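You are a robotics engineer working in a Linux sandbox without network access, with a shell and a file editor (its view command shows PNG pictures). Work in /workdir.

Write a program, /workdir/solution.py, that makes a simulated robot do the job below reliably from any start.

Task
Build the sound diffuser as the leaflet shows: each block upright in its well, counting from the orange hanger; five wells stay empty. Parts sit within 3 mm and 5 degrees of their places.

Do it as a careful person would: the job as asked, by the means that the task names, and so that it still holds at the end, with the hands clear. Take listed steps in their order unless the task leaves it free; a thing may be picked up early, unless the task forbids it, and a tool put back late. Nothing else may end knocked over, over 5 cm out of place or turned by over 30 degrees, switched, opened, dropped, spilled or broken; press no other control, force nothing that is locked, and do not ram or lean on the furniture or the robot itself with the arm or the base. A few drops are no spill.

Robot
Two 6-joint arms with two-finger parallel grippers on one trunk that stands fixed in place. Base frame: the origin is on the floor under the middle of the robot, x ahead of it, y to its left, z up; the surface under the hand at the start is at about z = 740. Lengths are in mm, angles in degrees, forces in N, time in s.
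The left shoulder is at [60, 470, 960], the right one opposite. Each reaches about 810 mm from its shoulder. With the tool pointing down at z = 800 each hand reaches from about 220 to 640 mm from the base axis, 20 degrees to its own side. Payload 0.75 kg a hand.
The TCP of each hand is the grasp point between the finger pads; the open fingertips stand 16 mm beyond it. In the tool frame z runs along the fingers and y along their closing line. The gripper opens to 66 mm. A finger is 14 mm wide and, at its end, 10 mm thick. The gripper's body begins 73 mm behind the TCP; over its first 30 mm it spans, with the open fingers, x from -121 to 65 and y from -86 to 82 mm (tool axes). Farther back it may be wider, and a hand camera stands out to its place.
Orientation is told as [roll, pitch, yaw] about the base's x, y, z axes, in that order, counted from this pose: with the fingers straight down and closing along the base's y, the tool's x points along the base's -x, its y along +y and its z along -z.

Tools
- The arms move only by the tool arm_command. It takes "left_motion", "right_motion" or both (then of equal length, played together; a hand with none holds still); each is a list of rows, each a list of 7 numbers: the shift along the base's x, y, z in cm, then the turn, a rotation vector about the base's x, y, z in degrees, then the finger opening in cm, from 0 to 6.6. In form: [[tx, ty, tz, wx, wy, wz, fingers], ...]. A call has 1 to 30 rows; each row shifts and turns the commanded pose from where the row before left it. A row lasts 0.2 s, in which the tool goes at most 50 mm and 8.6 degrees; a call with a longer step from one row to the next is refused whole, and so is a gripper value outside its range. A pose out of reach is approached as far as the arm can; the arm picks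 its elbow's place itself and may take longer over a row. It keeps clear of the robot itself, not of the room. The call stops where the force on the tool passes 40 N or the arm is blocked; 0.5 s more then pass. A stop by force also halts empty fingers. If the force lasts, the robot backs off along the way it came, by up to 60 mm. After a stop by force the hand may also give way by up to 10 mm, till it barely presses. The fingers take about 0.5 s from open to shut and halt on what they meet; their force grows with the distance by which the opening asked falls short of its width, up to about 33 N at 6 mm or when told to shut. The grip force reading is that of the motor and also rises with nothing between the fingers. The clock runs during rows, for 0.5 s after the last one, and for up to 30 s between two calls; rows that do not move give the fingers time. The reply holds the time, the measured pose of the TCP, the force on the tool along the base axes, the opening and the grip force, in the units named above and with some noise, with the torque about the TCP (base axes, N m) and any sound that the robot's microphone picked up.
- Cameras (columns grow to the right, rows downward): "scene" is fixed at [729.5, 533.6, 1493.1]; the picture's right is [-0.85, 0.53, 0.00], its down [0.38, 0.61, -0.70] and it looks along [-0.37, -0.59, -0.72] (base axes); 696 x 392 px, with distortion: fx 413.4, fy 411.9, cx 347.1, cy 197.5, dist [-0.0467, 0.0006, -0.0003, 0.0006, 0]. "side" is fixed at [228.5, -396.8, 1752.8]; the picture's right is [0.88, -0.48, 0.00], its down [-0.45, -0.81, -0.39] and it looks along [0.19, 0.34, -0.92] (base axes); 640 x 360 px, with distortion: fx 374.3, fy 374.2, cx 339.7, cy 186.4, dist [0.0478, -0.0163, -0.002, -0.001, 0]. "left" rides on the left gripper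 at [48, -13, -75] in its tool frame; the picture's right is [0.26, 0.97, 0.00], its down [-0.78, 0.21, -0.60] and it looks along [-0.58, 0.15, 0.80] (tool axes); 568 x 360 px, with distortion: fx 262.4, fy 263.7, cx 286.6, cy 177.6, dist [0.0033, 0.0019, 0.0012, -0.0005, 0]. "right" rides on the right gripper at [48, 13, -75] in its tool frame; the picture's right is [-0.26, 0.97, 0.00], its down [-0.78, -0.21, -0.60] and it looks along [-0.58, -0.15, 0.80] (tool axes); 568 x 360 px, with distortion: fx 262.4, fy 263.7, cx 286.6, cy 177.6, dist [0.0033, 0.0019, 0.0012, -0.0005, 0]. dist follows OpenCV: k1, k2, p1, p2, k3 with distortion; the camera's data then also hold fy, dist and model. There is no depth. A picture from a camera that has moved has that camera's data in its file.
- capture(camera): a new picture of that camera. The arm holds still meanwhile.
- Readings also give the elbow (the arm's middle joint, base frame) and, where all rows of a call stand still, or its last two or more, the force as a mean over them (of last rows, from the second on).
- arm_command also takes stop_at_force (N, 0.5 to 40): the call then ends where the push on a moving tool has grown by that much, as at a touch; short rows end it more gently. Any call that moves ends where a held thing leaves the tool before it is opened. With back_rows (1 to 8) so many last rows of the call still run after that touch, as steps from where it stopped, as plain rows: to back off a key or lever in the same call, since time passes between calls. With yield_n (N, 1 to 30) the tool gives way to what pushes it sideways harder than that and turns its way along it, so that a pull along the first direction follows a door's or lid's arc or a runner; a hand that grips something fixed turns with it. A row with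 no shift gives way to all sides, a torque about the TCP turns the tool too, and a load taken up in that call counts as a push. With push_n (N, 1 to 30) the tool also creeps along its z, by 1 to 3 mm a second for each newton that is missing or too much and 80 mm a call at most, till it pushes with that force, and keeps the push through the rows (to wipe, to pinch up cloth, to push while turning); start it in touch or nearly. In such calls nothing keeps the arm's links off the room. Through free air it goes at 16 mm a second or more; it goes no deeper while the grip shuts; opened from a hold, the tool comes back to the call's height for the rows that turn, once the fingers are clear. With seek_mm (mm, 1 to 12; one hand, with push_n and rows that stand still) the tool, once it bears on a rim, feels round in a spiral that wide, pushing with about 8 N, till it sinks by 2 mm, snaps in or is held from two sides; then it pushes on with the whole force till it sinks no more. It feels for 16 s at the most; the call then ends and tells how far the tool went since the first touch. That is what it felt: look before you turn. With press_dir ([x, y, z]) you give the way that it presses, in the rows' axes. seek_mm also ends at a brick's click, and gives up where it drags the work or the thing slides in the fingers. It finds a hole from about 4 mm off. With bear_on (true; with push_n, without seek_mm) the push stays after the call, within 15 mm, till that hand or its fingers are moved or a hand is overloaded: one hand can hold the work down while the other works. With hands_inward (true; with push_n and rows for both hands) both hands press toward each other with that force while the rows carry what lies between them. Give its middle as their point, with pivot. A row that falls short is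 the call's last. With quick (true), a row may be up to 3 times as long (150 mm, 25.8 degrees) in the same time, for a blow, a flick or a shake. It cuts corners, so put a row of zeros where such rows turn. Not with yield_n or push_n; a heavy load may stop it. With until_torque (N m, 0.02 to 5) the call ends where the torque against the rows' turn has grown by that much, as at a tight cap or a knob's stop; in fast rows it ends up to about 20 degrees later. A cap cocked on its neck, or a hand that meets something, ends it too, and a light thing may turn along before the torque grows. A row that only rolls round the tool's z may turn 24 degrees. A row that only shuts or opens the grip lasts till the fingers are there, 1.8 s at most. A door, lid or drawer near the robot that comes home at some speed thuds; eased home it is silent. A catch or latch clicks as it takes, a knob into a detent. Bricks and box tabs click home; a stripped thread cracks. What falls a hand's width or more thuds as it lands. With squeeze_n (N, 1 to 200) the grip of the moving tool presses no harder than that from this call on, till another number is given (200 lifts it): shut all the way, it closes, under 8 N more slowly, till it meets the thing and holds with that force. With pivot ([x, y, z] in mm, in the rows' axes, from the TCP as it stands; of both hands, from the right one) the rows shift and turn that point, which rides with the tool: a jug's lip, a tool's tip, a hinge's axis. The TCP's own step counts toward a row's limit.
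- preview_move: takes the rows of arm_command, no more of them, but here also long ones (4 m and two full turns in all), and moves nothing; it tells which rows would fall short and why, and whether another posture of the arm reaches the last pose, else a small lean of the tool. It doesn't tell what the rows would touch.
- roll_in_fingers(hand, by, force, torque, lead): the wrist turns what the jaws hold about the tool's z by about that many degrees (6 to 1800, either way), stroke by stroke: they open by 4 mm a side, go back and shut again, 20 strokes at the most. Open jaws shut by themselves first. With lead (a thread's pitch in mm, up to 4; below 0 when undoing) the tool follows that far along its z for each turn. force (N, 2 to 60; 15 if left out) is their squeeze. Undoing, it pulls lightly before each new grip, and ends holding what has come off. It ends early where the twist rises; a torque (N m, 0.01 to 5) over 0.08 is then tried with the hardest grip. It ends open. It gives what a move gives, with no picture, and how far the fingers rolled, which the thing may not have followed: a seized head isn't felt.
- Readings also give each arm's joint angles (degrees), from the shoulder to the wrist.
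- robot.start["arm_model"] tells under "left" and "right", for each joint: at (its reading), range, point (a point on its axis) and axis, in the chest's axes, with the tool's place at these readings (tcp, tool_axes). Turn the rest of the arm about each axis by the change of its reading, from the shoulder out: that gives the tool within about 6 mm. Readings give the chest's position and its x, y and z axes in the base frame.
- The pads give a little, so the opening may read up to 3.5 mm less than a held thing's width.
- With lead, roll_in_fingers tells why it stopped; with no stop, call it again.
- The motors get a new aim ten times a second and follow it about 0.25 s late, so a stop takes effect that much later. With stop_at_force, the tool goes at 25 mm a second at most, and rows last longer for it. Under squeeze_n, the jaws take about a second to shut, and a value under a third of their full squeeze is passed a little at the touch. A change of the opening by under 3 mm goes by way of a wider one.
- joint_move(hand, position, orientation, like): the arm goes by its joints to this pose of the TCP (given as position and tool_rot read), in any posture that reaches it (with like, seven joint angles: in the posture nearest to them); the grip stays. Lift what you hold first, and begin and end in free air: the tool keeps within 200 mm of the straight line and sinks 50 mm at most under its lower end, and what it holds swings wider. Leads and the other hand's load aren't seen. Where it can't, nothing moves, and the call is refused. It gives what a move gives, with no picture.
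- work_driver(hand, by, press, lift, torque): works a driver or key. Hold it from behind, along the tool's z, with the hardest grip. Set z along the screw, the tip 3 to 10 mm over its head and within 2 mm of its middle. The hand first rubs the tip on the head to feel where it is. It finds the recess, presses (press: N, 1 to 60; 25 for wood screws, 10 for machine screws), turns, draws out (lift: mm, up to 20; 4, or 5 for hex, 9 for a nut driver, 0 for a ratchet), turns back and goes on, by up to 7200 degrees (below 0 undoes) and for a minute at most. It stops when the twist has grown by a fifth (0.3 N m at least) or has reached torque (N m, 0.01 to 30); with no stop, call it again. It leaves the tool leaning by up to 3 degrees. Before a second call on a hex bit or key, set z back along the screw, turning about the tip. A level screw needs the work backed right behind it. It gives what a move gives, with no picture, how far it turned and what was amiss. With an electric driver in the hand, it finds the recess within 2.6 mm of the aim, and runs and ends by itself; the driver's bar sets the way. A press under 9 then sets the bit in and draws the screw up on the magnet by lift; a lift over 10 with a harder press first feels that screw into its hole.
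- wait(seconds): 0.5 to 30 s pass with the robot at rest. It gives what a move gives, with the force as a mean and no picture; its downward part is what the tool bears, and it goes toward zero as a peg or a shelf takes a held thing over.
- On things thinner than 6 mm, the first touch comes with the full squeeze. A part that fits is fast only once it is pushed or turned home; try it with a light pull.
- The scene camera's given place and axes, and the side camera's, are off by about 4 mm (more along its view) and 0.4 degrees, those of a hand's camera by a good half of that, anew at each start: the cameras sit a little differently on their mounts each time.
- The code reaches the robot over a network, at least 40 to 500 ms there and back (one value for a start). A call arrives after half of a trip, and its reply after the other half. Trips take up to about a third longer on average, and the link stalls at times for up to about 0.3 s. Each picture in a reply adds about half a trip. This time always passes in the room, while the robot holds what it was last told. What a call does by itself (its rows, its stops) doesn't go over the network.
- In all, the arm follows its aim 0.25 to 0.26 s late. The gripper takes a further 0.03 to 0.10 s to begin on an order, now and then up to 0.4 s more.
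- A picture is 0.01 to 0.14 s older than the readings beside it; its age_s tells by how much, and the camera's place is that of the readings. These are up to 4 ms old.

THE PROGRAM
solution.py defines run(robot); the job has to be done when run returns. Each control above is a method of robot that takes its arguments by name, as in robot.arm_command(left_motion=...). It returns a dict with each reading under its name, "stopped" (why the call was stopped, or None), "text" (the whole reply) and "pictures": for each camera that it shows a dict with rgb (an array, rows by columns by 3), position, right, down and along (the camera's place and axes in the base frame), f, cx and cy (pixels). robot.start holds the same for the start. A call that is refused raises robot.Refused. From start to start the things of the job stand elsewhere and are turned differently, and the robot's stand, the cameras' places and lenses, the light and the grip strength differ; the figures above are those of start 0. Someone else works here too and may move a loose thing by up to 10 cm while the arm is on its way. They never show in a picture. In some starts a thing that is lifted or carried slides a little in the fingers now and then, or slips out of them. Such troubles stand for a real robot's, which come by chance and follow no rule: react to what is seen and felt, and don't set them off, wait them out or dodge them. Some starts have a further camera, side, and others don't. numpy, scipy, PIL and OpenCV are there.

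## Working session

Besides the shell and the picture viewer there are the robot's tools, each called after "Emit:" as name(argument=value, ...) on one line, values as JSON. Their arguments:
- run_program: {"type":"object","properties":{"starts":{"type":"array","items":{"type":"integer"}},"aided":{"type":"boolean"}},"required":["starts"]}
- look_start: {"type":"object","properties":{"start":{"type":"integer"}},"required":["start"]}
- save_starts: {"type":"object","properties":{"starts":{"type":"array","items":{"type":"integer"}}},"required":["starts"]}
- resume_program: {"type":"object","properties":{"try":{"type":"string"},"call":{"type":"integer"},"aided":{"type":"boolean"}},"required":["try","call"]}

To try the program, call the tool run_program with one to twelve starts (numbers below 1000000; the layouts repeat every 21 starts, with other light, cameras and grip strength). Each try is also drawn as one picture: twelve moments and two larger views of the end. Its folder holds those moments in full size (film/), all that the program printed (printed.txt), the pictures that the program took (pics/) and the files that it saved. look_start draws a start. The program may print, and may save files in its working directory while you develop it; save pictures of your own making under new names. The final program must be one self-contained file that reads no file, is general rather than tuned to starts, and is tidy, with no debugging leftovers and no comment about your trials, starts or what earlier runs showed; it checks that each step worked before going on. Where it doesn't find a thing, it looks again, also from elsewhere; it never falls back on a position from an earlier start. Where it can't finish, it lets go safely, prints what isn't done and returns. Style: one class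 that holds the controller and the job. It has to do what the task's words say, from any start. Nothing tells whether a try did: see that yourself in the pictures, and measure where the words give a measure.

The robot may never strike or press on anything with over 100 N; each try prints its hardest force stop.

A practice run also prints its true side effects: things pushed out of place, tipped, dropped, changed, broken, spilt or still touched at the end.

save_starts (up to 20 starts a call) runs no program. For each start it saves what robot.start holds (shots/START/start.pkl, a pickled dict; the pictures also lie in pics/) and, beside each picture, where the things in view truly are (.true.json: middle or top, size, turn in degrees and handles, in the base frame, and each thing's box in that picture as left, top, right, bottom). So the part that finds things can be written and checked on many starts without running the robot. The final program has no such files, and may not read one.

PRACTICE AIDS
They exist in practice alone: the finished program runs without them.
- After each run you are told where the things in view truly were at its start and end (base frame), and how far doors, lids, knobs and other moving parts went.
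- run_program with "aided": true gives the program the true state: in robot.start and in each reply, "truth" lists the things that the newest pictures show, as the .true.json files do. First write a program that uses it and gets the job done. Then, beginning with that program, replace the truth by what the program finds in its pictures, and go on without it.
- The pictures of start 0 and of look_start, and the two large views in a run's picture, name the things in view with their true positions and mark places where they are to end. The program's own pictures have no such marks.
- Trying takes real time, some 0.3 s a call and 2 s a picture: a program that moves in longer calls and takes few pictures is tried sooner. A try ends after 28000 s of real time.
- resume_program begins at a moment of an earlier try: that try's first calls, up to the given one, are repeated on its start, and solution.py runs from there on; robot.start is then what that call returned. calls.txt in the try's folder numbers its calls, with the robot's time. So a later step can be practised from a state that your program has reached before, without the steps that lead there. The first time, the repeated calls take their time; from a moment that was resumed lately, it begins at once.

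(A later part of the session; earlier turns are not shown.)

```bash
cd /workdir/dev; ls; cat src/a_geometry.py
```

```text
__pycache__
ba.py
ba2.py
build.py
cal.pkl
cal7_0.pkl
cal7_1.pkl
cal7_2.pkl
cal7_20.pkl
cal7_3.pkl
cal7_7.pkl
calfit.py
calfit2.py
col.py
core.py
det.py
dv.py
ex.py
found_0.pkl
found_1.pkl
found_2.pkl
found_20.pkl
found_3.pkl
found_7.pkl
geo1.py
geo2.pkl
geo2.py
lib.py
recal.py
scene_0.png
scene_18.png
scene_9.png
sheet.py
side.png
sites.pkl
src
sv.py
sv2.py
tr1.py
trayloc.py
trays.pkl
z.png
z.py
z2.png
"""Builds the sound diffuser: twenty blocks go upright into the wells of the frame, as the leaflet shows.

Each arm is calibrated on the frame's lattice with its own camera, so all places are known relative to the frame.
Lengths are in mm and angles in degrees; poses are 4 x 4 matrices.
"""
from functools import partial
from itertools import product
from types import SimpleNamespace as Record

import cv2
import numpy as np
from scipy.ndimage import gaussian_filter1d
from scipy.optimize import least_squares
from scipy.spatial.transform import Rotation

# The job: colours in the leaflet's order, and its plan from above, the hanger's row first.
HEIGHT = {'yellow': 30.0, 'red': 55.0, 'blue': 80.0, 'black': 105.0}
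WIDTH = 38.0
PITCH, WALL, DEPTH = 42.2, 3.0, 10.0
TABLE, RIM = 740.0, 770.0

# The robot.
SIDE = {'left': -1, 'right': 1}
UPPER_ARM, FOREARM, HAND = np.array([60.0, 0.0, 300.0]), 300.0, 199.7
REACH = 598.0
OPEN = 66.0
DOWN = np.diag([-1.0, 1.0, -1.0])
FINGER = np.array([(x, y, z) for z, xs, ys in ((16, (-5, 5), (0, 5)), (-35, (-18, 19), (0, 24)), (-55, (-20, 28), (0, 27)))
                   for x in xs for y in ys], float)
# Spread of an arm's errors: joint offsets, bending per N m, place and lean of its foot, camera place and turn on its mount.
ERROR_SPREAD = np.r_[[4.0] * 6, [0.6] * 4, [12.0] * 3, [0.6] * 2, 2.0, 2.0, 5.0, [0.25] * 3]

# How far each soft joint's order must lead it: per N m of gravity, and against friction.
SAG = np.array([0, -0.21, -0.25, -0.75, -0.35, 0])
FRICTION = np.array([0.3, 0.7, 0.42, 0.13, 0.1, 0.32])

# Postures for looking at the frame: heading toward the other arm's side, tilt and height of the TCP.
CALIBRATION = ((45, 0, 1010), (45, -18, 990), (0, 0, 960), (-30, 10, 930), (0, 30, 915), (20, -10, 910), (45, 35, 950),
               (45, 15, 905), (90, 30, 915), (90, 0, 960), (120, 0, 920), (70, -10, 905))

# Doubt about a block's pose along and about its own axes.
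STANDING = (8, 8, 0.05, 0.01, 0.01, 15)
HELD = (3, 1, 3, 0.3, 3, 0.5)

MAT, OTHER, HIDDEN = 0, 5, 6
LABEL = {colour: index + 1 for index, colour in enumerate(HEIGHT)}


# ---------------------------------------------------------------------------------------------------- geometry

def spin(axis, angle):
    """Rotation matrices about a coordinate axis."""
    angle = np.radians(angle)
    i, j = (axis + 1) % 3, (axis + 2) % 3
    rot = np.zeros(np.shape(angle) + (3, 3))
    rot[..., axis, axis] = 1
    rot[..., i, i] = rot[..., j, j] = np.cos(angle)
    rot[..., j, i] = np.sin(angle)
    rot[..., i, j] = -np.sin(angle)
    return rot


def pose(place=(0, 0, 0), rot=np.eye(3)):
    out = np.zeros(np.broadcast_shapes(np.shape(place)[:-1], rot.shape[:-2]) + (4, 4))
    out[..., :3, :3], out[..., :3, 3], out[..., 3, 3] = rot, place, 1
    return out


def twist_pose(twist):
    """Pose from a shift and a rotation vector."""
    twist = np.asarray(twist, float)
    return pose(twist[..., :3], Rotation.from_rotvec(np.radians(twist[..., 3:])).as_matrix())


def pose_twist(frame):
    return np.concatenate([frame[..., :3, 3], np.degrees(Rotation.from_matrix(frame[..., :3, :3]).as_rotvec())], -1)


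def inv(frame):
    rot = np.swapaxes(frame[..., :3, :3], -1, -2)
    return pose(-(rot @ frame[..., :3, 3:])[..., 0], rot)


def carry(frame, points):
    return np.asarray(points, float) @ np.swapaxes(frame[..., :3, :3], -1, -2) + frame[..., None, :3, 3]


def raised(frame, height):
    return pose((0, 0, height)) @ frame


def tool_rot(yaw, tilt):
    """Fingers closing on a level line and leaning by tilt toward the heading yaw."""
    return spin(2, yaw) @ spin(1, -np.asarray(tilt, float)) @ DOWN


def between(start, end, share):
    """Poses on the straight way from start to end."""
    turn = Rotation.from_matrix(end[:3, :3] @ start[:3, :3].T).as_rotvec()
    return pose(start[:3, 3] + share[:, None] * (end[:3, 3] - start[:3, 3]),
                Rotation.from_rotvec(share[:, None] * turn).as_matrix() @ start[:3, :3])


def eased(count):
    return (1 - np.cos(np.pi * np.arange(1, count + 1) / count)) / 2


def grasp(colour, tilt):
    """Pose of the tool in an upright block's frame, gripping its top above the next lower colour."""
    depth = 15.0 if colour == 'yellow' else 20.0
    cos, sin = np.cos(np.radians(tilt)), np.sin(np.radians(tilt))
    return pose(np.stack([-7 * sin, 0 * sin, HEIGHT[colour] / 2 - depth + 16 * cos + 5 * abs(sin)], -1), tool_rot(0, tilt))


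def heading(frame):
    return np.degrees(np.arctan2(frame[..., 1, 0], frame[..., 0, 0]))


def box_corners(half):
    return np.array(list(product((-1, 1), repeat=3))) * half


def half_size(colour):
    return np.array([WIDTH, WIDTH, HEIGHT[colour]]) / 2


# -------------------------------------------------------------------------------------------------- kinematics

def links(q):
    """Joint axes and joint places relative to the shoulder, and the tool's rotation."""
    waist = spin(2, q[..., 0])
    upper = waist @ spin(1, q[..., 1])
    fore = upper @ spin(1, q[..., 2])
    rolled = fore @ spin(2, q[..., 3])
    tool = rolled @ spin(1, q[..., 4]) @ spin(2, q[..., 5])
    elbow = upper @ UPPER_ARM
    wrist = elbow + fore[..., 2] * FOREARM
    axes = np.stack([waist[..., 2], waist[..., 1], waist[..., 1], fore[..., 2], rolled[..., 1], tool[..., 2]], -2)
    return axes, np.stack([0 * elbow, 0 * elbow, elbow, wrist, wrist, wrist], -2), tool


def forward(shoulder, q):
    _, places, tool = links(q)
    return pose(shoulder + places[..., 5, :] + tool[..., 2] * HAND, tool)


def arm_angles(wrist):
    """Waist, shoulder and elbow angles for a place of the wrist relative to the shoulder, elbow up."""
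    upper, kink = np.linalg.norm(UPPER_ARM), np.arctan2(UPPER_ARM[0], UPPER_ARM[2])
    bend = np.arccos(np.clip(((wrist ** 2).sum(-1) - upper ** 2 - FOREARM ** 2) / (2 * upper * FOREARM), -1, 1))
    lean = np.arctan2(np.hypot(wrist[..., 0], wrist[..., 1]), wrist[..., 2])
    lean = lean - np.arctan2(FOREARM * np.sin(bend), upper + FOREARM * np.cos(bend))
    return np.degrees(np.stack([np.arctan2(wrist[..., 1], wrist[..., 0]), lean - kink, bend + kink], -1))


def backward(shoulder, tool):
    q = arm_angles(tool[..., :3, 3] - tool[..., :3, 2] * HAND - shoulder)
    rest = np.swapaxes(spin(2, q[..., 0]) @ spin(1, q[..., 1] + q[..., 2]), -1, -2) @ tool[..., :3, :3]
    wrist = [np.arctan2(rest[..., 1, 2], rest[..., 0, 2]), np.arccos(np.clip(rest[..., 2, 2], -1, 1)),
             np.arctan2(rest[..., 2, 1], -rest[..., 2, 0])]
    return np.concatenate([q, np.degrees(np.stack(wrist, -1))], -1)


def gravity(q, load=0.0):
    """Torque (N m) that the arm's weight and a load (kg) put on each joint."""
    axes, places, tool = links(q)
    elbow, wrist = places[..., 2, :], places[..., 3, :]
    masses = ((0.8, elbow / 2, 2), (0.75, 0.4 * elbow + 0.6 * wrist, 3), (0.9, wrist + tool @ [-15.0, 0, 90], 6),
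              (np.asarray(load)[..., None], wrist + tool[..., 2] * HAND, 6))
    return sum(mass * (np.cross(centre[..., None, :] - places, [0, 0, -9.81e-3]) * axes).sum(-1) * (np.arange(6) < count)
               for mass, centre, count in masses)


def joint_errors(errors, q, load):
    return errors[:6] + np.r_[0, errors[6:10], 0] * gravity(q + errors[:6], load)


def foot(shoulder, errors):
    return twist_pose(np.r_[shoulder + errors[10:13], errors[13:15], 0])


def correction(shoulder, errors, q, load):
    """What takes a pose as the motors read it to the true one."""
    return foot(shoulder, errors) @ forward(0, q + joint_errors(errors, q, load)) @ inv(forward(shoulder, q))


def jacobian(shoulder, q, frame):
    """Twist of a frame that rides on the tool, in its own axes, for one degree of each joint."""
    axes, places, _ = links(q)
    rot = frame[:3, :3]
    return np.r_[(np.radians(np.cross(axes, frame[:3, 3] - shoulder - places)) @ rot).T, (axes @ rot).T]
```

```bash
cd /workdir/dev; cat src/b_vision.py
```

```text
# ------------------------------------------------------------------------------------------------------ vision

def camera_pose(picture):
    u, _, vt = np.linalg.svd(np.array([picture['right'], picture['down'], picture['along']], float).T)
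    return pose(picture['position'], u @ vt)


def undistorted(picture):
    lens = np.array([[picture['f'], 0, picture['cx']], [0, picture.get('fy', picture['f']), picture['cy']], [0, 0, 1]])
    rgb = np.ascontiguousarray(picture['rgb'])
    maps = cv2.initUndistortRectifyMap(lens, np.array(picture.get('dist', [0] * 5), float), None, lens,
                                       rgb.shape[1::-1], cv2.CV_32FC1)
    return cv2.remap(rgb, *maps, cv2.INTER_CUBIC, borderMode=cv2.BORDER_REPLICATE), lens


def to_pixels(view, local):
    return local[..., :2] / np.maximum(local[..., 2:], 1.0) * np.diag(view.lens)[:2] + view.lens[:2, 2]


def project(view, points):
    return to_pixels(view, (points - view.pose[:3, 3]) @ view.pose[:3, :3])


def sample(image, pixels, outside=None):
    """Interpolated values of an image; with outside, the nearest values and that one beyond the border."""
    flat = np.clip(pixels, -1e4, 1e4).reshape(-1, 2).astype(np.float32)
    padded = np.r_[flat, np.zeros((1024 - len(flat) % 1024, 2), np.float32)].reshape(-1, 1024, 2)
    if outside is None:
        values = cv2.remap(image, padded, None, cv2.INTER_LINEAR, borderMode=cv2.BORDER_REPLICATE)
    else:
        values = cv2.remap(image, padded, None, cv2.INTER_NEAREST, borderValue=outside)
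    return values.reshape((-1,) + image.shape[2:])[:len(flat)].reshape(pixels.shape[:-1] + image.shape[2:])


def paint(image, view, points, value):
    """Fills the outline of a convex body."""
    hull = cv2.convexHull(np.round(np.clip(project(view, points), -2e4, 2e4) * 8).astype(np.int32))
    cv2.fillConvexPoly(image, hull, value, shift=3)


def log_colours(rgb):
    return np.log(cv2.GaussianBlur(rgb.astype(np.float32), (0, 0), 0.8) + 3)


def mat_samples(rgb):
    colours = log_colours(rgb)[::4, ::4].reshape(-1, 3)
    red, green, blue = colours.T
    return colours[(red < green - 0.04) & (blue < green - 0.05) & (green > 3.6) & (green < 5.3)]


def classify(rgb, mat):
    """Labels each pixel by its colour relative to that of the green mat."""
    colours = log_colours(rgb) - mat
    light = colours[..., 1]
    red, blue = colours[..., 0] - light, colours[..., 2] - light
    labels = np.full(light.shape, OTHER, np.uint8)
    labels[(abs(red) < 0.13) & (abs(blue) < 0.15) & (light < 0.45)] = MAT
    labels[(light < -0.9) | ((red > 0.13) & (blue > -0.15) & (light < 0.05))] = LABEL['black']
    labels[(blue < -0.33) & (red > 0) & (red < 0.6)] = LABEL['yellow']
    labels[(red > 0.6) & (blue > -0.38)] = LABEL['red']
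    labels[(blue > 0.25) & (blue > red + 0.2)] = LABEL['blue']
    return labels


def hidden_by(eye, points, blocks):
    """Which points lie behind one of the blocks."""
    hidden = np.zeros(len(points), bool)
    for block in blocks:
        back, half = inv(block.pose), half_size(block.colour) + 1.0
        start = carry(back, [eye])
        way = carry(back, points) - start + 1e-9
        near, far = (-np.sign(way) * half - start) / way, (np.sign(way) * half - start) / way
        hidden |= np.maximum(near.max(1), 0) < np.minimum(far.min(1), 1)
    return hidden


def lattice_edges(eye):
    """Points on the edges of the frame's walls that show from eye, their tangents and their ways toward the dark."""
    axis, line, face, cell, along, low = np.array(list(product(
        (0, 1), np.arange(-2.5, 3), (-1, 1), range(-2, 3), np.array([-0.28, 0, 0.28]) * PITCH, (0, 1)))).T
    across, tangent = np.eye(3)[axis.astype(int)], np.eye(3)[1 - axis.astype(int)]
    points = across * (line * PITCH + face * WALL / 2)[:, None] + tangent * (cell * PITCH + along)[:, None]
    points[:, 2] = -DEPTH * low
    rise = (eye - points) * DEPTH / (eye - points)[:, 2:]
    out = (rise * across).sum(1) * face
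    sharp = np.linalg.norm(eye - points, axis=1) * np.hypot(out, DEPTH) / DEPTH < 280
    in_well = (abs(line + 0.1 * face) < 2.5) & (out > 2.5) & (out < 35) & (abs((rise * tangent).sum(1) + along) < 17)
    keep = np.where(low, in_well, sharp | (out > 0))
    return points[keep], tangent[keep], (across * (face * (1 - 2 * low))[:, None])[keep], np.ones(keep.sum(), bool)


def block_edges(half, eye):
    """Points on a block's edges that show from eye, their tangents, their ways outward, and which are on the outline."""
    parts = []
    for axis, a, b in product(range(3), (-1, 1), (-1, 1)):
        i, j = (axis + 1) % 3, (axis + 2) % 3
        shown = [a * eye[i] > half[i], b * eye[j] > half[j]]
        if any(shown):
            along = np.linspace(3 - half[axis], half[axis] - 3, int(half[axis] / 2))[:, None]
            tangent, outward = np.eye(3)[axis], a * np.eye(3)[i] + b * np.eye(3)[j]
            if all(shown):
                way = a * np.eye(3)[i] - b * np.eye(3)[j]
            else:
                way = outward
            parts.append(np.c_[outward * half + along * tangent, np.tile(np.r_[tangent, way, not all(shown)], (len(along), 1))])
    table = np.concatenate(parts)
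    return table[:, :3], table[:, 3:6], table[:, 6:9], table[:, 9] > 0


def edge_sites(view, frame, edges, others):
    """Where a body's edges should be in a picture, leaving out those that are hidden."""
    points, tangents, ways, outline = edges(carry(inv(frame), [view.pose[:3, 3]])[0])
    world = carry(frame, points)
    pixels = project(view, world)
    tangent = project(view, carry(frame, points + 0.5 * tangents)) - pixels
    normal = tangent[:, ::-1] * [-1, 1] / (np.linalg.norm(tangent, axis=1, keepdims=True) + 1e-9)
    normal *= np.sign(((project(view, carry(frame, points + 0.5 * ways)) - pixels) * normal).sum(1, keepdims=True))
    keep = ((world - view.pose[:3, 3]) @ view.pose[:3, 2] > 15) & (sample(view.labels, pixels, HIDDEN) != HIDDEN)
    keep[keep] = ~hidden_by(view.pose[:3, 3], world[keep], others)
    return points[keep], pixels[keep], normal[keep], outline[keep]


def edge_offsets(image, pixels, normal, reach):
    """Offset and strength of the strongest edge across each site: a fall in a grey image, any step in a coloured one."""
    steps = np.arange(-reach - 1, reach + 1.01, 0.5)
    grid = (pixels[:, None, None] + normal[:, None, None] * steps[:, None, None]
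            + (normal[:, ::-1] * [-1, 1])[:, None, None] * np.arange(-2, 3)[:, None])
    slope = -2 * gaussian_filter1d(sample(image, grid).mean(2), 1.2, axis=1, order=1, mode='nearest')
    if slope.ndim == 3:
        slope = np.linalg.norm(slope, axis=2)
    best, rows = slope[:, 2:-2].argmax(1) + 2, np.arange(len(slope))
    before, peak, after = slope[rows, best - 1], slope[rows, best], slope[rows, best + 1]
    offset = steps[best] + 0.5 * np.clip(0.5 * (before - after) / np.minimum(before - 2 * peak + after, -1e-6), -1, 1)
    return offset, peak * ((peak >= before) & (peak >= after))


def align(frame, spread, edges, views, stages, others):
    """Fits a body's pose to its edges in the views.

    spread is the doubt about frame along and about its own axes. Each stage is (one image per view, reach in pixels,
    strength of a clear edge). Bright things look a little larger than they are, so that is fitted as well.
    """
    prior, back, swell = np.diag(1 / np.r_[spread, 0.5] ** 2), inv(frame), 0.0
    fit = Record(pose=frame, cov=np.diag(np.square(spread)), shown=0, matched=0)
    for images, reach, clear in stages:
        sites, fit.shown, fit.matched = [], 0, 0
        for view, image in zip(views, images):
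            points, pixels, normal, outline = edge_sites(view, fit.pose, edges, others)
            use = outline | (image.ndim == 3)
            if use.any():
                offset, strength = edge_offsets(image, pixels[use], normal[use], reach)
                sites.append((view, points[use], normal[use], (pixels[use] * normal[use]).sum(1) + offset,
                              np.minimum(strength / clear, 1) * (strength > clear / 4), outline[use]))
        if not sites:
            return fit
        weight, outline = (np.concatenate([site[k] for site in sites]) for k in (4, 5))
        for _ in range(4):
            frames = fit.pose @ twist_pose(np.r_[np.zeros((1, 6)), 0.01 * np.eye(6)])
            gaps = np.concatenate([found - (project(view, carry(frames, points)) * normal).sum(-1)
                                   for view, points, normal, found, _, _ in sites], 1)
            gap, slope = gaps[0] - swell * outline, np.c_[(gaps[0] - gaps[1:]).T / 0.01, outline]
            trust = weight / (1 + (4 * gap / reach) ** 2) / 0.6 ** 2
            cov = np.linalg.inv(slope.T @ (slope * trust[:, None]) + prior)
            step = cov @ (slope.T @ (trust * gap) - prior @ np.r_[pose_twist(back @ fit.pose), swell])
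            fit.pose, fit.cov, swell = fit.pose @ twist_pose(step[:6]), cov[:6, :6], swell + step[6]
        fit.shown, fit.matched = len(gap), int(((abs(gap) < 0.8) & (weight > 0)).sum())
    return fit


def frame_from_above(view):
    """Best match of the empty frame in a fixed camera's picture: score and pose."""
    cell, span = 2.0, 75
    xs, ys = np.arange(150, 820, cell), np.arange(-450, 450, cell)
    plan = sample(view.rgb.min(2).astype(np.float32), project(view, np.dstack([*np.meshgrid(xs, ys, indexing='ij'),
                                                                              np.full((len(xs), len(ys)), RIM)])))
    grid = np.dstack(np.meshgrid(*[np.arange(-span, span + 1) * cell] * 2, indexing='ij'))
    best = (-1.0, None)
    for yaw in np.arange(-44, 46, 2.0):
        local = grid @ spin(2, yaw)[:2, :2]
        off_wall = abs(local % PITCH - PITCH / 2).min(2)
        template = (abs(local).max(2) < 2.5 * PITCH + WALL / 2) * (0.6 + np.exp(-off_wall ** 2 / 8))
        _, score, _, (j, i) = cv2.minMaxLoc(cv2.matchTemplate(plan, template.astype(np.float32), cv2.TM_CCOEFF_NORMED))
        if score > best[0]:
            best = (score, pose((xs[i + span], ys[j + span], RIM), spin(2, yaw)))
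    return best


def search_lattice(view, frame, cov, rng):
    """Rough pose of the frame in a hand's picture, by a narrowing random search within the doubt cov."""
    grey = cv2.GaussianBlur(view.rgb.min(2).astype(np.float32), (0, 0), 0.7)
    ridges = cv2.morphologyEx(grey, cv2.MORPH_TOPHAT, np.ones((9, 9), np.uint8)) * (view.labels == OTHER)
    ridges = np.minimum(ridges / (np.percentile(ridges[view.labels == OTHER], 85) + 1), 1).astype(np.float32)
    pale = (view.labels == OTHER).astype(np.float32) - (view.labels == MAT)

    def lines(*places):
        return PITCH * np.array([(place, along)[::order] + (0,) for order, place, along
                                 in product((1, -1), places, np.arange(-2.25, 2.5, 0.5))])

    walls, inside, outside = lines(*np.arange(-2.5, 3)), lines(-2.3, 2.3), lines(-2.75, 2.75)
    root, eye = np.linalg.cholesky(cov), inv(view.pose)
    best = np.zeros((1, 6))
    for scale, count, keep, blur, share in ((1.2, 4000, 30, 6, 0), (0.3, 100, 30, 3, 1), (0.15, 100, 20, 2, 2),
                                            (0.08, 100, 10, 1.5, 3), (0.04, 100, 1, 1, 4)):
        tries = (best[:, None] + scale * rng.normal(size=(len(best), count, 6))).reshape(-1, 6)
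        local = eye @ frame @ twist_pose(tries @ root.T)
        score = sum(weight * sample(cv2.GaussianBlur(image, (0, 0), blur), to_pixels(view, carry(local, points))).sum(1)
                    for weight, image, points in ((share, ridges, walls), (1, pale, inside), (-1, pale, outside)))
        best = tries[np.argsort(0.5 * (tries ** 2).sum(1) - score)[:keep]]
    return frame @ twist_pose(best[0] @ root.T)


def outline_votes(block, views, others):
    """How many points on a block's outline the pictures bear out, and how many they speak against."""
    own, agree, deny = LABEL[block.colour], 0, 0.0
    for view in views:
        _, pixels, normal, outline = edge_sites(view, block.pose, partial(block_edges, half_size(block.colour)), others)
        inner, outer = (sample(view.labels, (pixels + step * normal)[outline], HIDDEN) for step in (-2.5, 2.5))
        agree += ((inner == own) & (outer != own)).sum()
        deny += ((inner == MAT) | (inner == OTHER)).sum() + 0.3 * ((inner != HIDDEN) & ((inner != own) | (outer == own))).sum()
    return agree, deny


def fit_block(block, spread, views, others, reaches=(6, 3)):
    """Fits a block first to its colour's outline and then to its edges."""
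    masks = [cv2.GaussianBlur((view.labels == LABEL[block.colour]).astype(np.float32), (0, 0), 0.7) for view in views]
    colours = [np.sqrt(view.rgb.astype(np.float32)) for view in views]
    stages = [(masks, reach, 0.25) for reach in reaches] + [(colours, 2, 0.6), (colours, 1.5, 0.6)]
    return align(block.pose, spread, partial(block_edges, half_size(block.colour)), views, stages, others)


def sees(view, point, margin=0):
    local = (point - view.pose[:3, 3]) @ view.pose[:3, :3]
    pixel = to_pixels(view, local)
    return local[2] > 15 and (pixel > -margin).all() and (pixel < np.add(view.labels.shape[::-1], margin)).all()


def likely_places(views, colour, height, count):
    """Places on the table where most pictures show a column of this colour and height."""
    cell = 4.0
    grid = np.stack(np.meshgrid(np.arange(260, 820, cell), np.arange(-640, 640, cell), [0.0], indexing='ij'), -1)[:, :, 0]
    worth = np.zeros(7, np.float32)
    worth[[LABEL[colour], MAT, OTHER]] = 1, -2, -1
    levels = []
    for z in (5, height / 2, height - 4):
        labels = np.array([sample(view.labels, project(view, grid + [0, 0, TABLE + z]), HIDDEN) for view in views])
        levels.append(worth[labels].sum(0) / ((labels != HIDDEN).sum(0) + 1.5))
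    score = cv2.blur((np.min(levels, 0) + levels[-1]).astype(np.float32), (7, 7))
    for _ in range(count):
        best = grid[np.unravel_index(score.argmax(), score.shape)]
        if score.max() < 0.1:
            break
        yield best
        score[np.linalg.norm(grid - best, axis=2) < 30] = -1


def find_standing(views, colour, place, others):
    """The upright block that fits the pictures best near a place."""
    half = half_size(colour)
    centre = np.r_[place[:2], TABLE + half[2]]
    views = sorted((view for view in views if sees(view, centre)), key=lambda view: np.linalg.norm(view.pose[:3, 3] - centre))[:10]
    tries = twist_pose([(*(centre + (x, y, 0)), 0, 0, yaw) for x, y, yaw in product(*[np.arange(-8, 9, 2)] * 2, range(0, 90, 10))])
    probes = np.array([(x * half[0] - 2 * x, y * half[1] - 2 * y, z * half[2] - 2 * z)
                       for x, y, z in product((-1, 0, 1), (-1, 0, 1), (-1, 0, 1)) if x or y])
    worth = np.zeros(7)
    worth[[LABEL[colour], MAT, OTHER]] = 1, -2, -1
    score = sum(worth[sample(view.labels, project(view, carry(tries, probes)), HIDDEN)].sum(1) for view in views)
    block = Record(colour=colour, pose=tries[np.argmax(score)], well=None)
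    block.pose = fit_block(block, STANDING, views, others).pose
    block.votes = outline_votes(block, views, others)
    return block
```

```bash
cd /workdir/dev; cat src/c_class.py; cat ex.py; cat dv.py; cat build.py
```

```text
# --------------------------------------------------------------------------------------------------- the robot

class DiffuserBuilder:
    """Controls both arms and does the job."""

    def __init__(self, robot):
        self.robot = robot
        self.rng = np.random.default_rng(0)
        self.frame = None
        self.blocks = []
        self.mat_colours = {}
        self.arms = {}
        for name, side in SIDE.items():
            arm = self.arms[name] = Record(
                name=name, side=side, errors=np.zeros(len(ERROR_SPREAD)), error_cov=np.diag(ERROR_SPREAD ** 2),
                sightings=[], held=None, opening=OPEN, command=None, goal=None, drag=np.zeros(6),
                lead=np.array([0, 0.35, 0.55, 0, 0, 0]))
            arm.shoulder = np.array([60.0, -470.0 * side, 960.0])
            self.note(arm, robot.start)
            arm.mount = inv(arm.read) @ camera_pose(robot.start['pictures'][name])
        for name, picture in robot.start['pictures'].items():
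            self.mat_colours[name] = [mat_samples(picture['rgb'])]

    # ------------------------------------------------------------------------------------------------ moving

    def note(self, arm, reply):
        """Keeps an arm's readings."""
        rot = Rotation.from_euler('xyz', reply[arm.name + '_tool_rot'], degrees=True).as_matrix() @ DOWN
        arm.read = pose(reply[arm.name + '_position'], rot)
        arm.q = np.delete(np.array(reply[arm.name + '_joint angles'], float), 2) * [arm.side, 1, 1, arm.side, 1, arm.side]
        steps = jacobian(arm.shoulder, arm.q, arm.read)
        arm.q += np.linalg.solve(steps.T @ steps + np.eye(6), steps.T @ pose_twist(inv(forward(arm.shoulder, arm.q)) @ arm.read))
        arm.gap = reply[arm.name + '_finger_gap']
        arm.force = np.array(reply[arm.name + '_force'])
        arm.stopped = reply.get('stopped')

    @staticmethod
    def load(arm):
        return 0.0 if arm.held is None else 0.6e-6 * WIDTH ** 2 * HEIGHT[arm.held.colour]

    def tool(self, arm):
        """The tool's true pose."""
        return correction(arm.shoulder, arm.errors, arm.q, self.load(arm)) @ arm.read

    def joints_for(self, arm, tool):
        """The readings at which the tool truly has these poses."""
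        true = backward(0, inv(foot(arm.shoulder, arm.errors)) @ tool)
        return true - joint_errors(arm.errors, true - arm.errors[:6], self.load(arm))

    def reachable(self, arm, tool):
        wrist = tool[..., :3, 3] - tool[..., :3, 2] * HAND - arm.shoulder - arm.errors[10:13]
        q = self.joints_for(arm, tool)
        return ((np.linalg.norm(wrist, axis=-1) < REACH) & (np.hypot(wrist[..., 0], wrist[..., 1]) > 170)
                & (q > [-100, -60, 24, -110, 18, -165]).all(-1) & (q < [100, 66, 150, 110, 120, 165]).all(-1))

    def orders_for(self, arm, q, drag):
        """The joint orders that hold the soft joints at q against gravity and friction."""
        return q + SAG * gravity(q, self.load(arm)) + FRICTION * drag + arm.lead

    def send(self, arm, commands, **options):
        """Plays commanded poses, one a row, splitting steps that are too long."""
        rows = []
        for command in commands:
            turn = pose_twist(command @ inv(arm.command))[3:]
            shift = command[:3, 3] - arm.command[:3, 3]
            count = int(max(np.linalg.norm(shift) / 48, np.linalg.norm(turn) / 8.3)) + 1
            rows += [[*(shift / 10 / count).tolist(), *(turn / count).tolist(), arm.opening / 10]] * count
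            arm.command = command
        for first in range(0, len(rows), 30):
            self.note(arm, self.robot.arm_command(**{arm.name + '_motion': rows[first:first + 30]}, **options))
            if arm.stopped:
                break

    def follow(self, arm, path, learn=0.3, **options):
        """Moves through joint readings, leading each joint by its friction, and learns from where it ends."""
        orders, before = [], arm.q
        for q in path:
            ahead = path[-1] - before
            arm.drag = np.where((abs(q - before) > 0.002) & (abs(path[-1] - arm.q) + abs(ahead) > 0.1), np.sign(q - before), arm.drag)
            orders.append(self.orders_for(arm, q, arm.drag))
            before = q
        arm.goal = path[-1]
        self.send(arm, forward(arm.shoulder, np.array(orders)), **options)
        arm.lead = arm.lead + learn * np.clip(arm.goal - arm.q, -0.6, 0.6)

    def glide(self, arm, tool, step=10.0, **options):
        """Goes straight to a true pose, by about step mm a row."""
        start = self.tool(arm)
        twist = pose_twist(inv(start) @ tool)
        count = int(max(np.linalg.norm(twist[:3]) / step, np.linalg.norm(twist[3:]) / 3)) + 3
        self.follow(arm, self.joints_for(arm, between(start, tool, eased(count))), **options)

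    def settle(self, arm, tool, point, within, tries=6):
        """Corrects the pose until a point of the tool's frame is over its place."""
        for _ in range(tries):
            now = self.tool(arm)
            miss = (carry(now, [point]) - carry(tool, [point]))[0]
            if np.hypot(*miss[:2]) < within and abs(miss[2]) < 2 * within and np.linalg.norm(pose_twist(inv(now) @ tool)[3:]) < within:
                return True
            self.glide(arm, tool, learn=0.5)
        return False

    def set_fingers(self, arm, opening):
        arm.opening = opening
        self.send(arm, [arm.command] * 4)

    def jump(self, arm, q):
        """Goes by the joints to q, which makes the commanded pose known."""
        arm.goal, arm.drag = q, np.zeros(6)
        arm.command = forward(arm.shoulder, self.orders_for(arm, q, arm.drag))
        turn = Rotation.from_matrix(arm.command[:3, :3] @ DOWN).as_euler('xyz', degrees=True)
        like = np.insert(q * [arm.side, 1, 1, arm.side, 1, arm.side], 2, 0)
        self.note(arm, self.robot.joint_move(hand=arm.name, position=arm.command[:3, 3].tolist(),
                                             orientation=turn.tolist(), like=like.tolist()))

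    def travel(self, arm, tool, floor=885.0):
        """Swings to a pose in free air, with the hand and its load above floor on the way."""
        ends = np.array([arm.q, self.joints_for(arm, tool)])
        wrists = links(ends)[1][:, 3]
        ends = np.c_[ends[:, 0], np.hypot(wrists[:, 0], wrists[:, 1]), wrists[:, 2], ends[:, 3:]]
        count = int((abs(ends[1] - ends[0]) / [3.2, 32, 32, 5.5, 5.5, 5.5]).max() * 1.3) + 3
        way = ends[0] + eased(count)[:, None] * (ends[1] - ends[0])
        body = self.body(arm, arm.opening, arm.held)
        for _ in range(3):
            way[:-1, 1] = np.minimum(way[:-1, 1], np.sqrt(REACH ** 2 - way[:-1, 2] ** 2))
            wrists = np.c_[way[:, 1] * np.cos(np.radians(way[:, 0])), way[:, 1] * np.sin(np.radians(way[:, 0])), way[:, 2]]
            path = np.c_[arm_angles(wrists), way[:, 3:]]
            tools = correction(arm.shoulder, arm.errors, path, 0.0) @ forward(arm.shoulder, path)
            way[:-1, 2] += np.maximum(floor - carry(tools, body)[:-1, :, 2].min(1), 0)
        self.follow(arm, path)

    def body(self, arm, opening, held=None):
        """Points on the hand, in the tool's frame."""
        parts = [(FINGER + [0, opening / 2, 0]) * [1, side, 1] for side in (-1, 1)]
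        if held is not None:
            parts.append(carry(arm.grip, box_corners(half_size(held.colour))))
        return np.concatenate(parts)

    def park(self, arm):
        target = pose((300, -440 * arm.side, 1050), tool_rot(0, 0))
        if arm.command is None:
            self.jump(arm, self.joints_for(arm, target))
        else:
            self.travel(arm, target)

    # ------------------------------------------------------------------------------------------------ looking

    def picture(self, name):
        """A new labelled picture, with the best known pose of its camera."""
        picture = self.robot.capture(camera=name)['pictures'][name]
        rgb, lens = undistorted(picture)
        view = Record(name=name, rgb=rgb, lens=lens, read=camera_pose(picture), pose=camera_pose(picture))
        if len(self.mat_colours[name]) < 8:
            self.mat_colours[name].append(mat_samples(rgb))
        view.labels = classify(rgb, np.median(np.concatenate(self.mat_colours[name]), 0))
        if name in self.arms:
            arm = self.arms[name]
            view.q, view.load = arm.q, self.load(arm)
            view.pose = self.camera(arm, arm.errors, view)
            tool, mask = view.pose @ inv(self.mount(arm)), np.zeros(rgb.shape[:2], np.uint8)
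            for side in (-1, 1):
                paint(mask, view, carry(tool, (FINGER + [0, arm.gap / 2, 0]) * [1, side, 1]), 1)
            margin = 9 if len(arm.sightings) > 5 else 25
            view.labels[cv2.dilate(mask, np.ones((margin, margin), np.uint8)) > 0] = HIDDEN
        view.labels[:3] = view.labels[-3:] = view.labels[:, :3] = view.labels[:, -3:] = HIDDEN
        return view

    @staticmethod
    def mount(arm):
        return arm.mount @ twist_pose(arm.errors[15:])

    @staticmethod
    def camera(arm, errors, view):
        return correction(arm.shoulder, errors, view.q, view.load) @ view.read @ twist_pose(errors[15:])

    def look_at(self, arm, target, yaw, tilt, height):
        """A picture with the target above the fingertips, from the given height of the TCP or as near as the arm gets."""
        tool = pose((0, 0, height), tool_rot(yaw, tilt))
        eye = tool @ self.mount(arm)
        sight = eye[:3, :3] @ [0, -0.3, 1]
        tool[:2, 3] = target[:2] - eye[:2, 3] - sight[:2] * (target[2] - eye[2, 3]) / sight[2]
        home = arm.shoulder[:2] + [260, 120 * arm.side] + tool[:2, 2] * HAND
        for _ in range(40):
            if self.reachable(arm, tool):
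                self.travel(arm, tool)
                return self.picture(arm.name)
            tool[:2, 3] += 0.04 * (home - tool[:2, 3])
        return None

    def sight_frame(self, arm, view, search=False):
        """Finds the lattice in a hand's picture and refines the arm's errors and the view's pose with it."""
        nudges = arm.errors + 0.01 * np.eye(len(arm.errors))
        slope = np.array([pose_twist(inv(self.frame) @ self.camera(arm, errors, view) @ inv(view.pose) @ self.frame)
                          for errors in nudges]).T / 0.01
        steps = jacobian(arm.shoulder, view.q, self.frame)
        noise = 0.03 ** 2 * steps @ steps.T + np.diag([0.1] * 3 + [0.02] * 3) ** 2
        doubt = slope @ arm.error_cov @ slope.T + noise
        grey = [view.rgb.mean(2, dtype=np.float32)]
        stages = [(grey, reach, 15) for reach in (4, 2.5, 1.5, 1.5)]
        for attempt in range(4 if search else 1):
            start, spread = self.frame, [2.0] * 3 + [0.7] * 3
            if attempt:
                start = search_lattice(view, self.frame, 2 * doubt + np.diag([2] * 3 + [0.1] * 3), self.rng)
            if attempt or len(arm.sightings) < 6:
                spread = [8.0] * 3 + [4.0] * 3
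            fit = align(start, spread, lattice_edges, [view], stages, self.blocks)
            miss = pose_twist(inv(self.frame) @ fit.pose)
            view.fit = (fit.matched, fit.shown, miss, float(np.sqrt(miss @ np.linalg.solve(doubt + fit.cov, miss))))
            if fit.matched > max(50, 0.75 * fit.shown) and miss @ np.linalg.solve(doubt + fit.cov, miss) < 6 ** 2:
                break
        else:
            return False
        seen = inv(view.pose) @ fit.pose
        arm.sightings.append((view.q, view.load, view.read, seen, np.linalg.inv(np.linalg.cholesky(fit.cov + noise))))
        self.solve_errors(arm)
        view.pose = self.camera(arm, arm.errors, view)
        miss = noise @ np.linalg.solve(noise + fit.cov, pose_twist(inv(self.frame) @ view.pose @ seen))
        view.pose = self.frame @ inv(twist_pose(miss)) @ inv(self.frame) @ view.pose
        return True

    def solve_errors(self, arm):
        q, load, read, seen, weight = (np.array(column) for column in zip(*arm.sightings))
        views = Record(q=q, load=load, read=read)

        def misses(errors):
            miss = pose_twist(inv(self.frame) @ self.camera(arm, errors, views) @ seen)
            return np.r_[(weight @ miss[..., None]).ravel(), errors / ERROR_SPREAD]

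        best = least_squares(misses, arm.errors, x_scale=ERROR_SPREAD, loss='soft_l1' if len(q) > 3 else 'linear',
                             f_scale=2, ftol=1e-4)
        arm.errors, arm.error_cov = best.x, np.linalg.inv(best.jac.T @ best.jac)

    def calibrate(self, arm):
        """Looks at the frame from many postures; returns the views."""
        views = []
        for yaw, tilt, height in CALIBRATION:
            view = self.look_at(arm, self.frame[:3, 3], yaw * arm.side, tilt, height)
            if view is not None:
                self.sight_frame(arm, view, search=True)
                views.append(view)
        for view in views:
            view.pose = self.camera(arm, arm.errors, view)
        return views

    def well_pose(self, well, colour, quarter):
        row, column = well
        return self.frame @ pose(((2 - row) * PITCH, (2 - column) * PITCH, HEIGHT[colour] / 2 - DEPTH), spin(2, 90 * quarter))
from dv import *
OUT=open('out.txt','w') if 'runs' in os.getcwd() else None
def P(*a): print(*a,file=OUT,flush=True)
def setup(robot,hands):
    b=DiffuserBuilder(robot)
    for arm in b.arms.values(): b.park(arm)
    fixed=[b.picture(n) for n in robot.start['pictures'] if n not in SIDE]
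    sc,b.frame=max((frame_from_above(v) for v in fixed),key=lambda x:x[0]); V=[]
    for h in hands: V+=b.calibrate(b.arms[h])
    for c in HEIGHT:
        for p in likely_places(V,c,HEIGHT[c],6):
            k=find_standing(V,c,p,b.blocks)
            if k.votes[0]>max(100,4*k.votes[1]): b.blocks.append(k)
    return b,V
def others(b,k): return [o for o in b.blocks if o is not k]
def pick(b,arm,k,tilt):
    az=np.degrees(np.arctan2(*(k.pose[:2,3]-arm.shoulder[:2])[::-1])); n=round((az-heading(k.pose))/90); k.pose=k.pose@pose(rot=spin(2,90*n)); g=grasp(k.colour,tilt)
    b.travel(arm,raised(k.pose@g,900-(k.pose@g)[2,3])); b.glide(arm,raised(k.pose@g,45)); v=b.picture(arm.name)
    f=fit_block(k,STANDING,[v],others(b,k)); P('look',pose_twist(inv(k.pose)@f.pose),f.matched,f.shown); k.pose=f.pose
    b.glide(arm,k.pose@g,step=6); b.settle(arm,k.pose@g,(0,0,0),1.5); P('at',pose_twist(inv(k.pose@g)@b.tool(arm)))
    b.set_fingers(arm,28); arm.grip=inv(b.tool(arm))@k.pose; P('gap',arm.gap); held(b,arm,k,'closed')
    arm.held=k; b.glide(arm,raised(b.tool(arm),890-k.pose[2,3]+HEIGHT[k.colour]/2),step=15); held(b,arm,k,'lifted')
def held(b,arm,k,tag=None,sight=False):
    v=b.picture(arm.name); k.pose=b.tool(arm)@arm.grip
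    if sight: v.ok=b.sight_frame(arm,v)
    tool=v.pose@inv(b.mount(arm)); k.pose=tool@arm.grip
    f=fit_block(k,HELD,[v],others(b,k),(10,5,3)); g=inv(tool)@f.pose
    if tag: P(tag,'change',pose_twist(inv(arm.grip)@g),'grip',pose_twist(g@pose(rot=DOWN)),f.matched,f.shown,np.sqrt(np.diag(f.cov)))
    arm.grip=g; k.pose=f.pose; v.block=f.pose; v.colour=k.colour; v.tag=tag; KEEP.append(v); return v
KEEP=[]
def foot_off(b,k,W,T=None): return pose_twist(inv(W@pose((0,0,-HEIGHT[k.colour]/2)))@(k.pose if T is None else T)@pose((0,0,-HEIGHT[k.colour]/2)))
import os
os.environ['OMP_NUM_THREADS']=os.environ['OPENBLAS_NUM_THREADS']='1'
from core import *
from lib import sheet
import pickle, json, glob, time
np.set_printoptions(linewidth=200,suppress=True,precision=2)
def log(run,s): return pickle.load(open(f'/workdir/runs/{run:03d}_start{s}/log.pkl','rb'))
PAL=np.array([(40,110,60),(255,220,0),(230,30,30),(40,90,255),(0,0,0),(220,220,220),(150,0,150)],np.uint8)
def dots(im,uv,col=(255,0,0),k=2):
    for u in uv:
        if abs(u).max()<5000: cv2.circle(im,tuple(np.round((u+.5)*k-.5).astype(int).tolist()),1,col,-1)
def big(v,k=2): return cv2.resize(v.rgb,None,fx=k,fy=k,interpolation=cv2.INTER_CUBIC)
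def scatter(x,y,c,title='',W=260,H=240):
    im=np.full((H,W,3),255,np.uint8); x0,x1,y0,y1=x.min(),x.max()+1e-6,y.min(),y.max()+1e-6
    for a,b,k in zip(x,y,c): cv2.circle(im,(int(8+(a-x0)/(x1-x0)*(W-16)),int(H-18-(b-y0)/(y1-y0)*(H-36))),1,(220,0,0) if k>0 else (0,0,220),-1)
    cv2.putText(im,'%s y %.2f..%.2f'%(title,y0,y1),(2,12),0,.42,(0,0,0)); cv2.putText(im,'x %.2f..%.2f'%(x0,x1),(2,H-3),0,.42,(0,0,0)); im[:,-1]=im[-1]=0; return im
import glob
src=''.join(open(f).read() for f in sorted(glob.glob('/workdir/dev/src/*.py')))
open('/workdir/dev/core.py','w').write(src)
```

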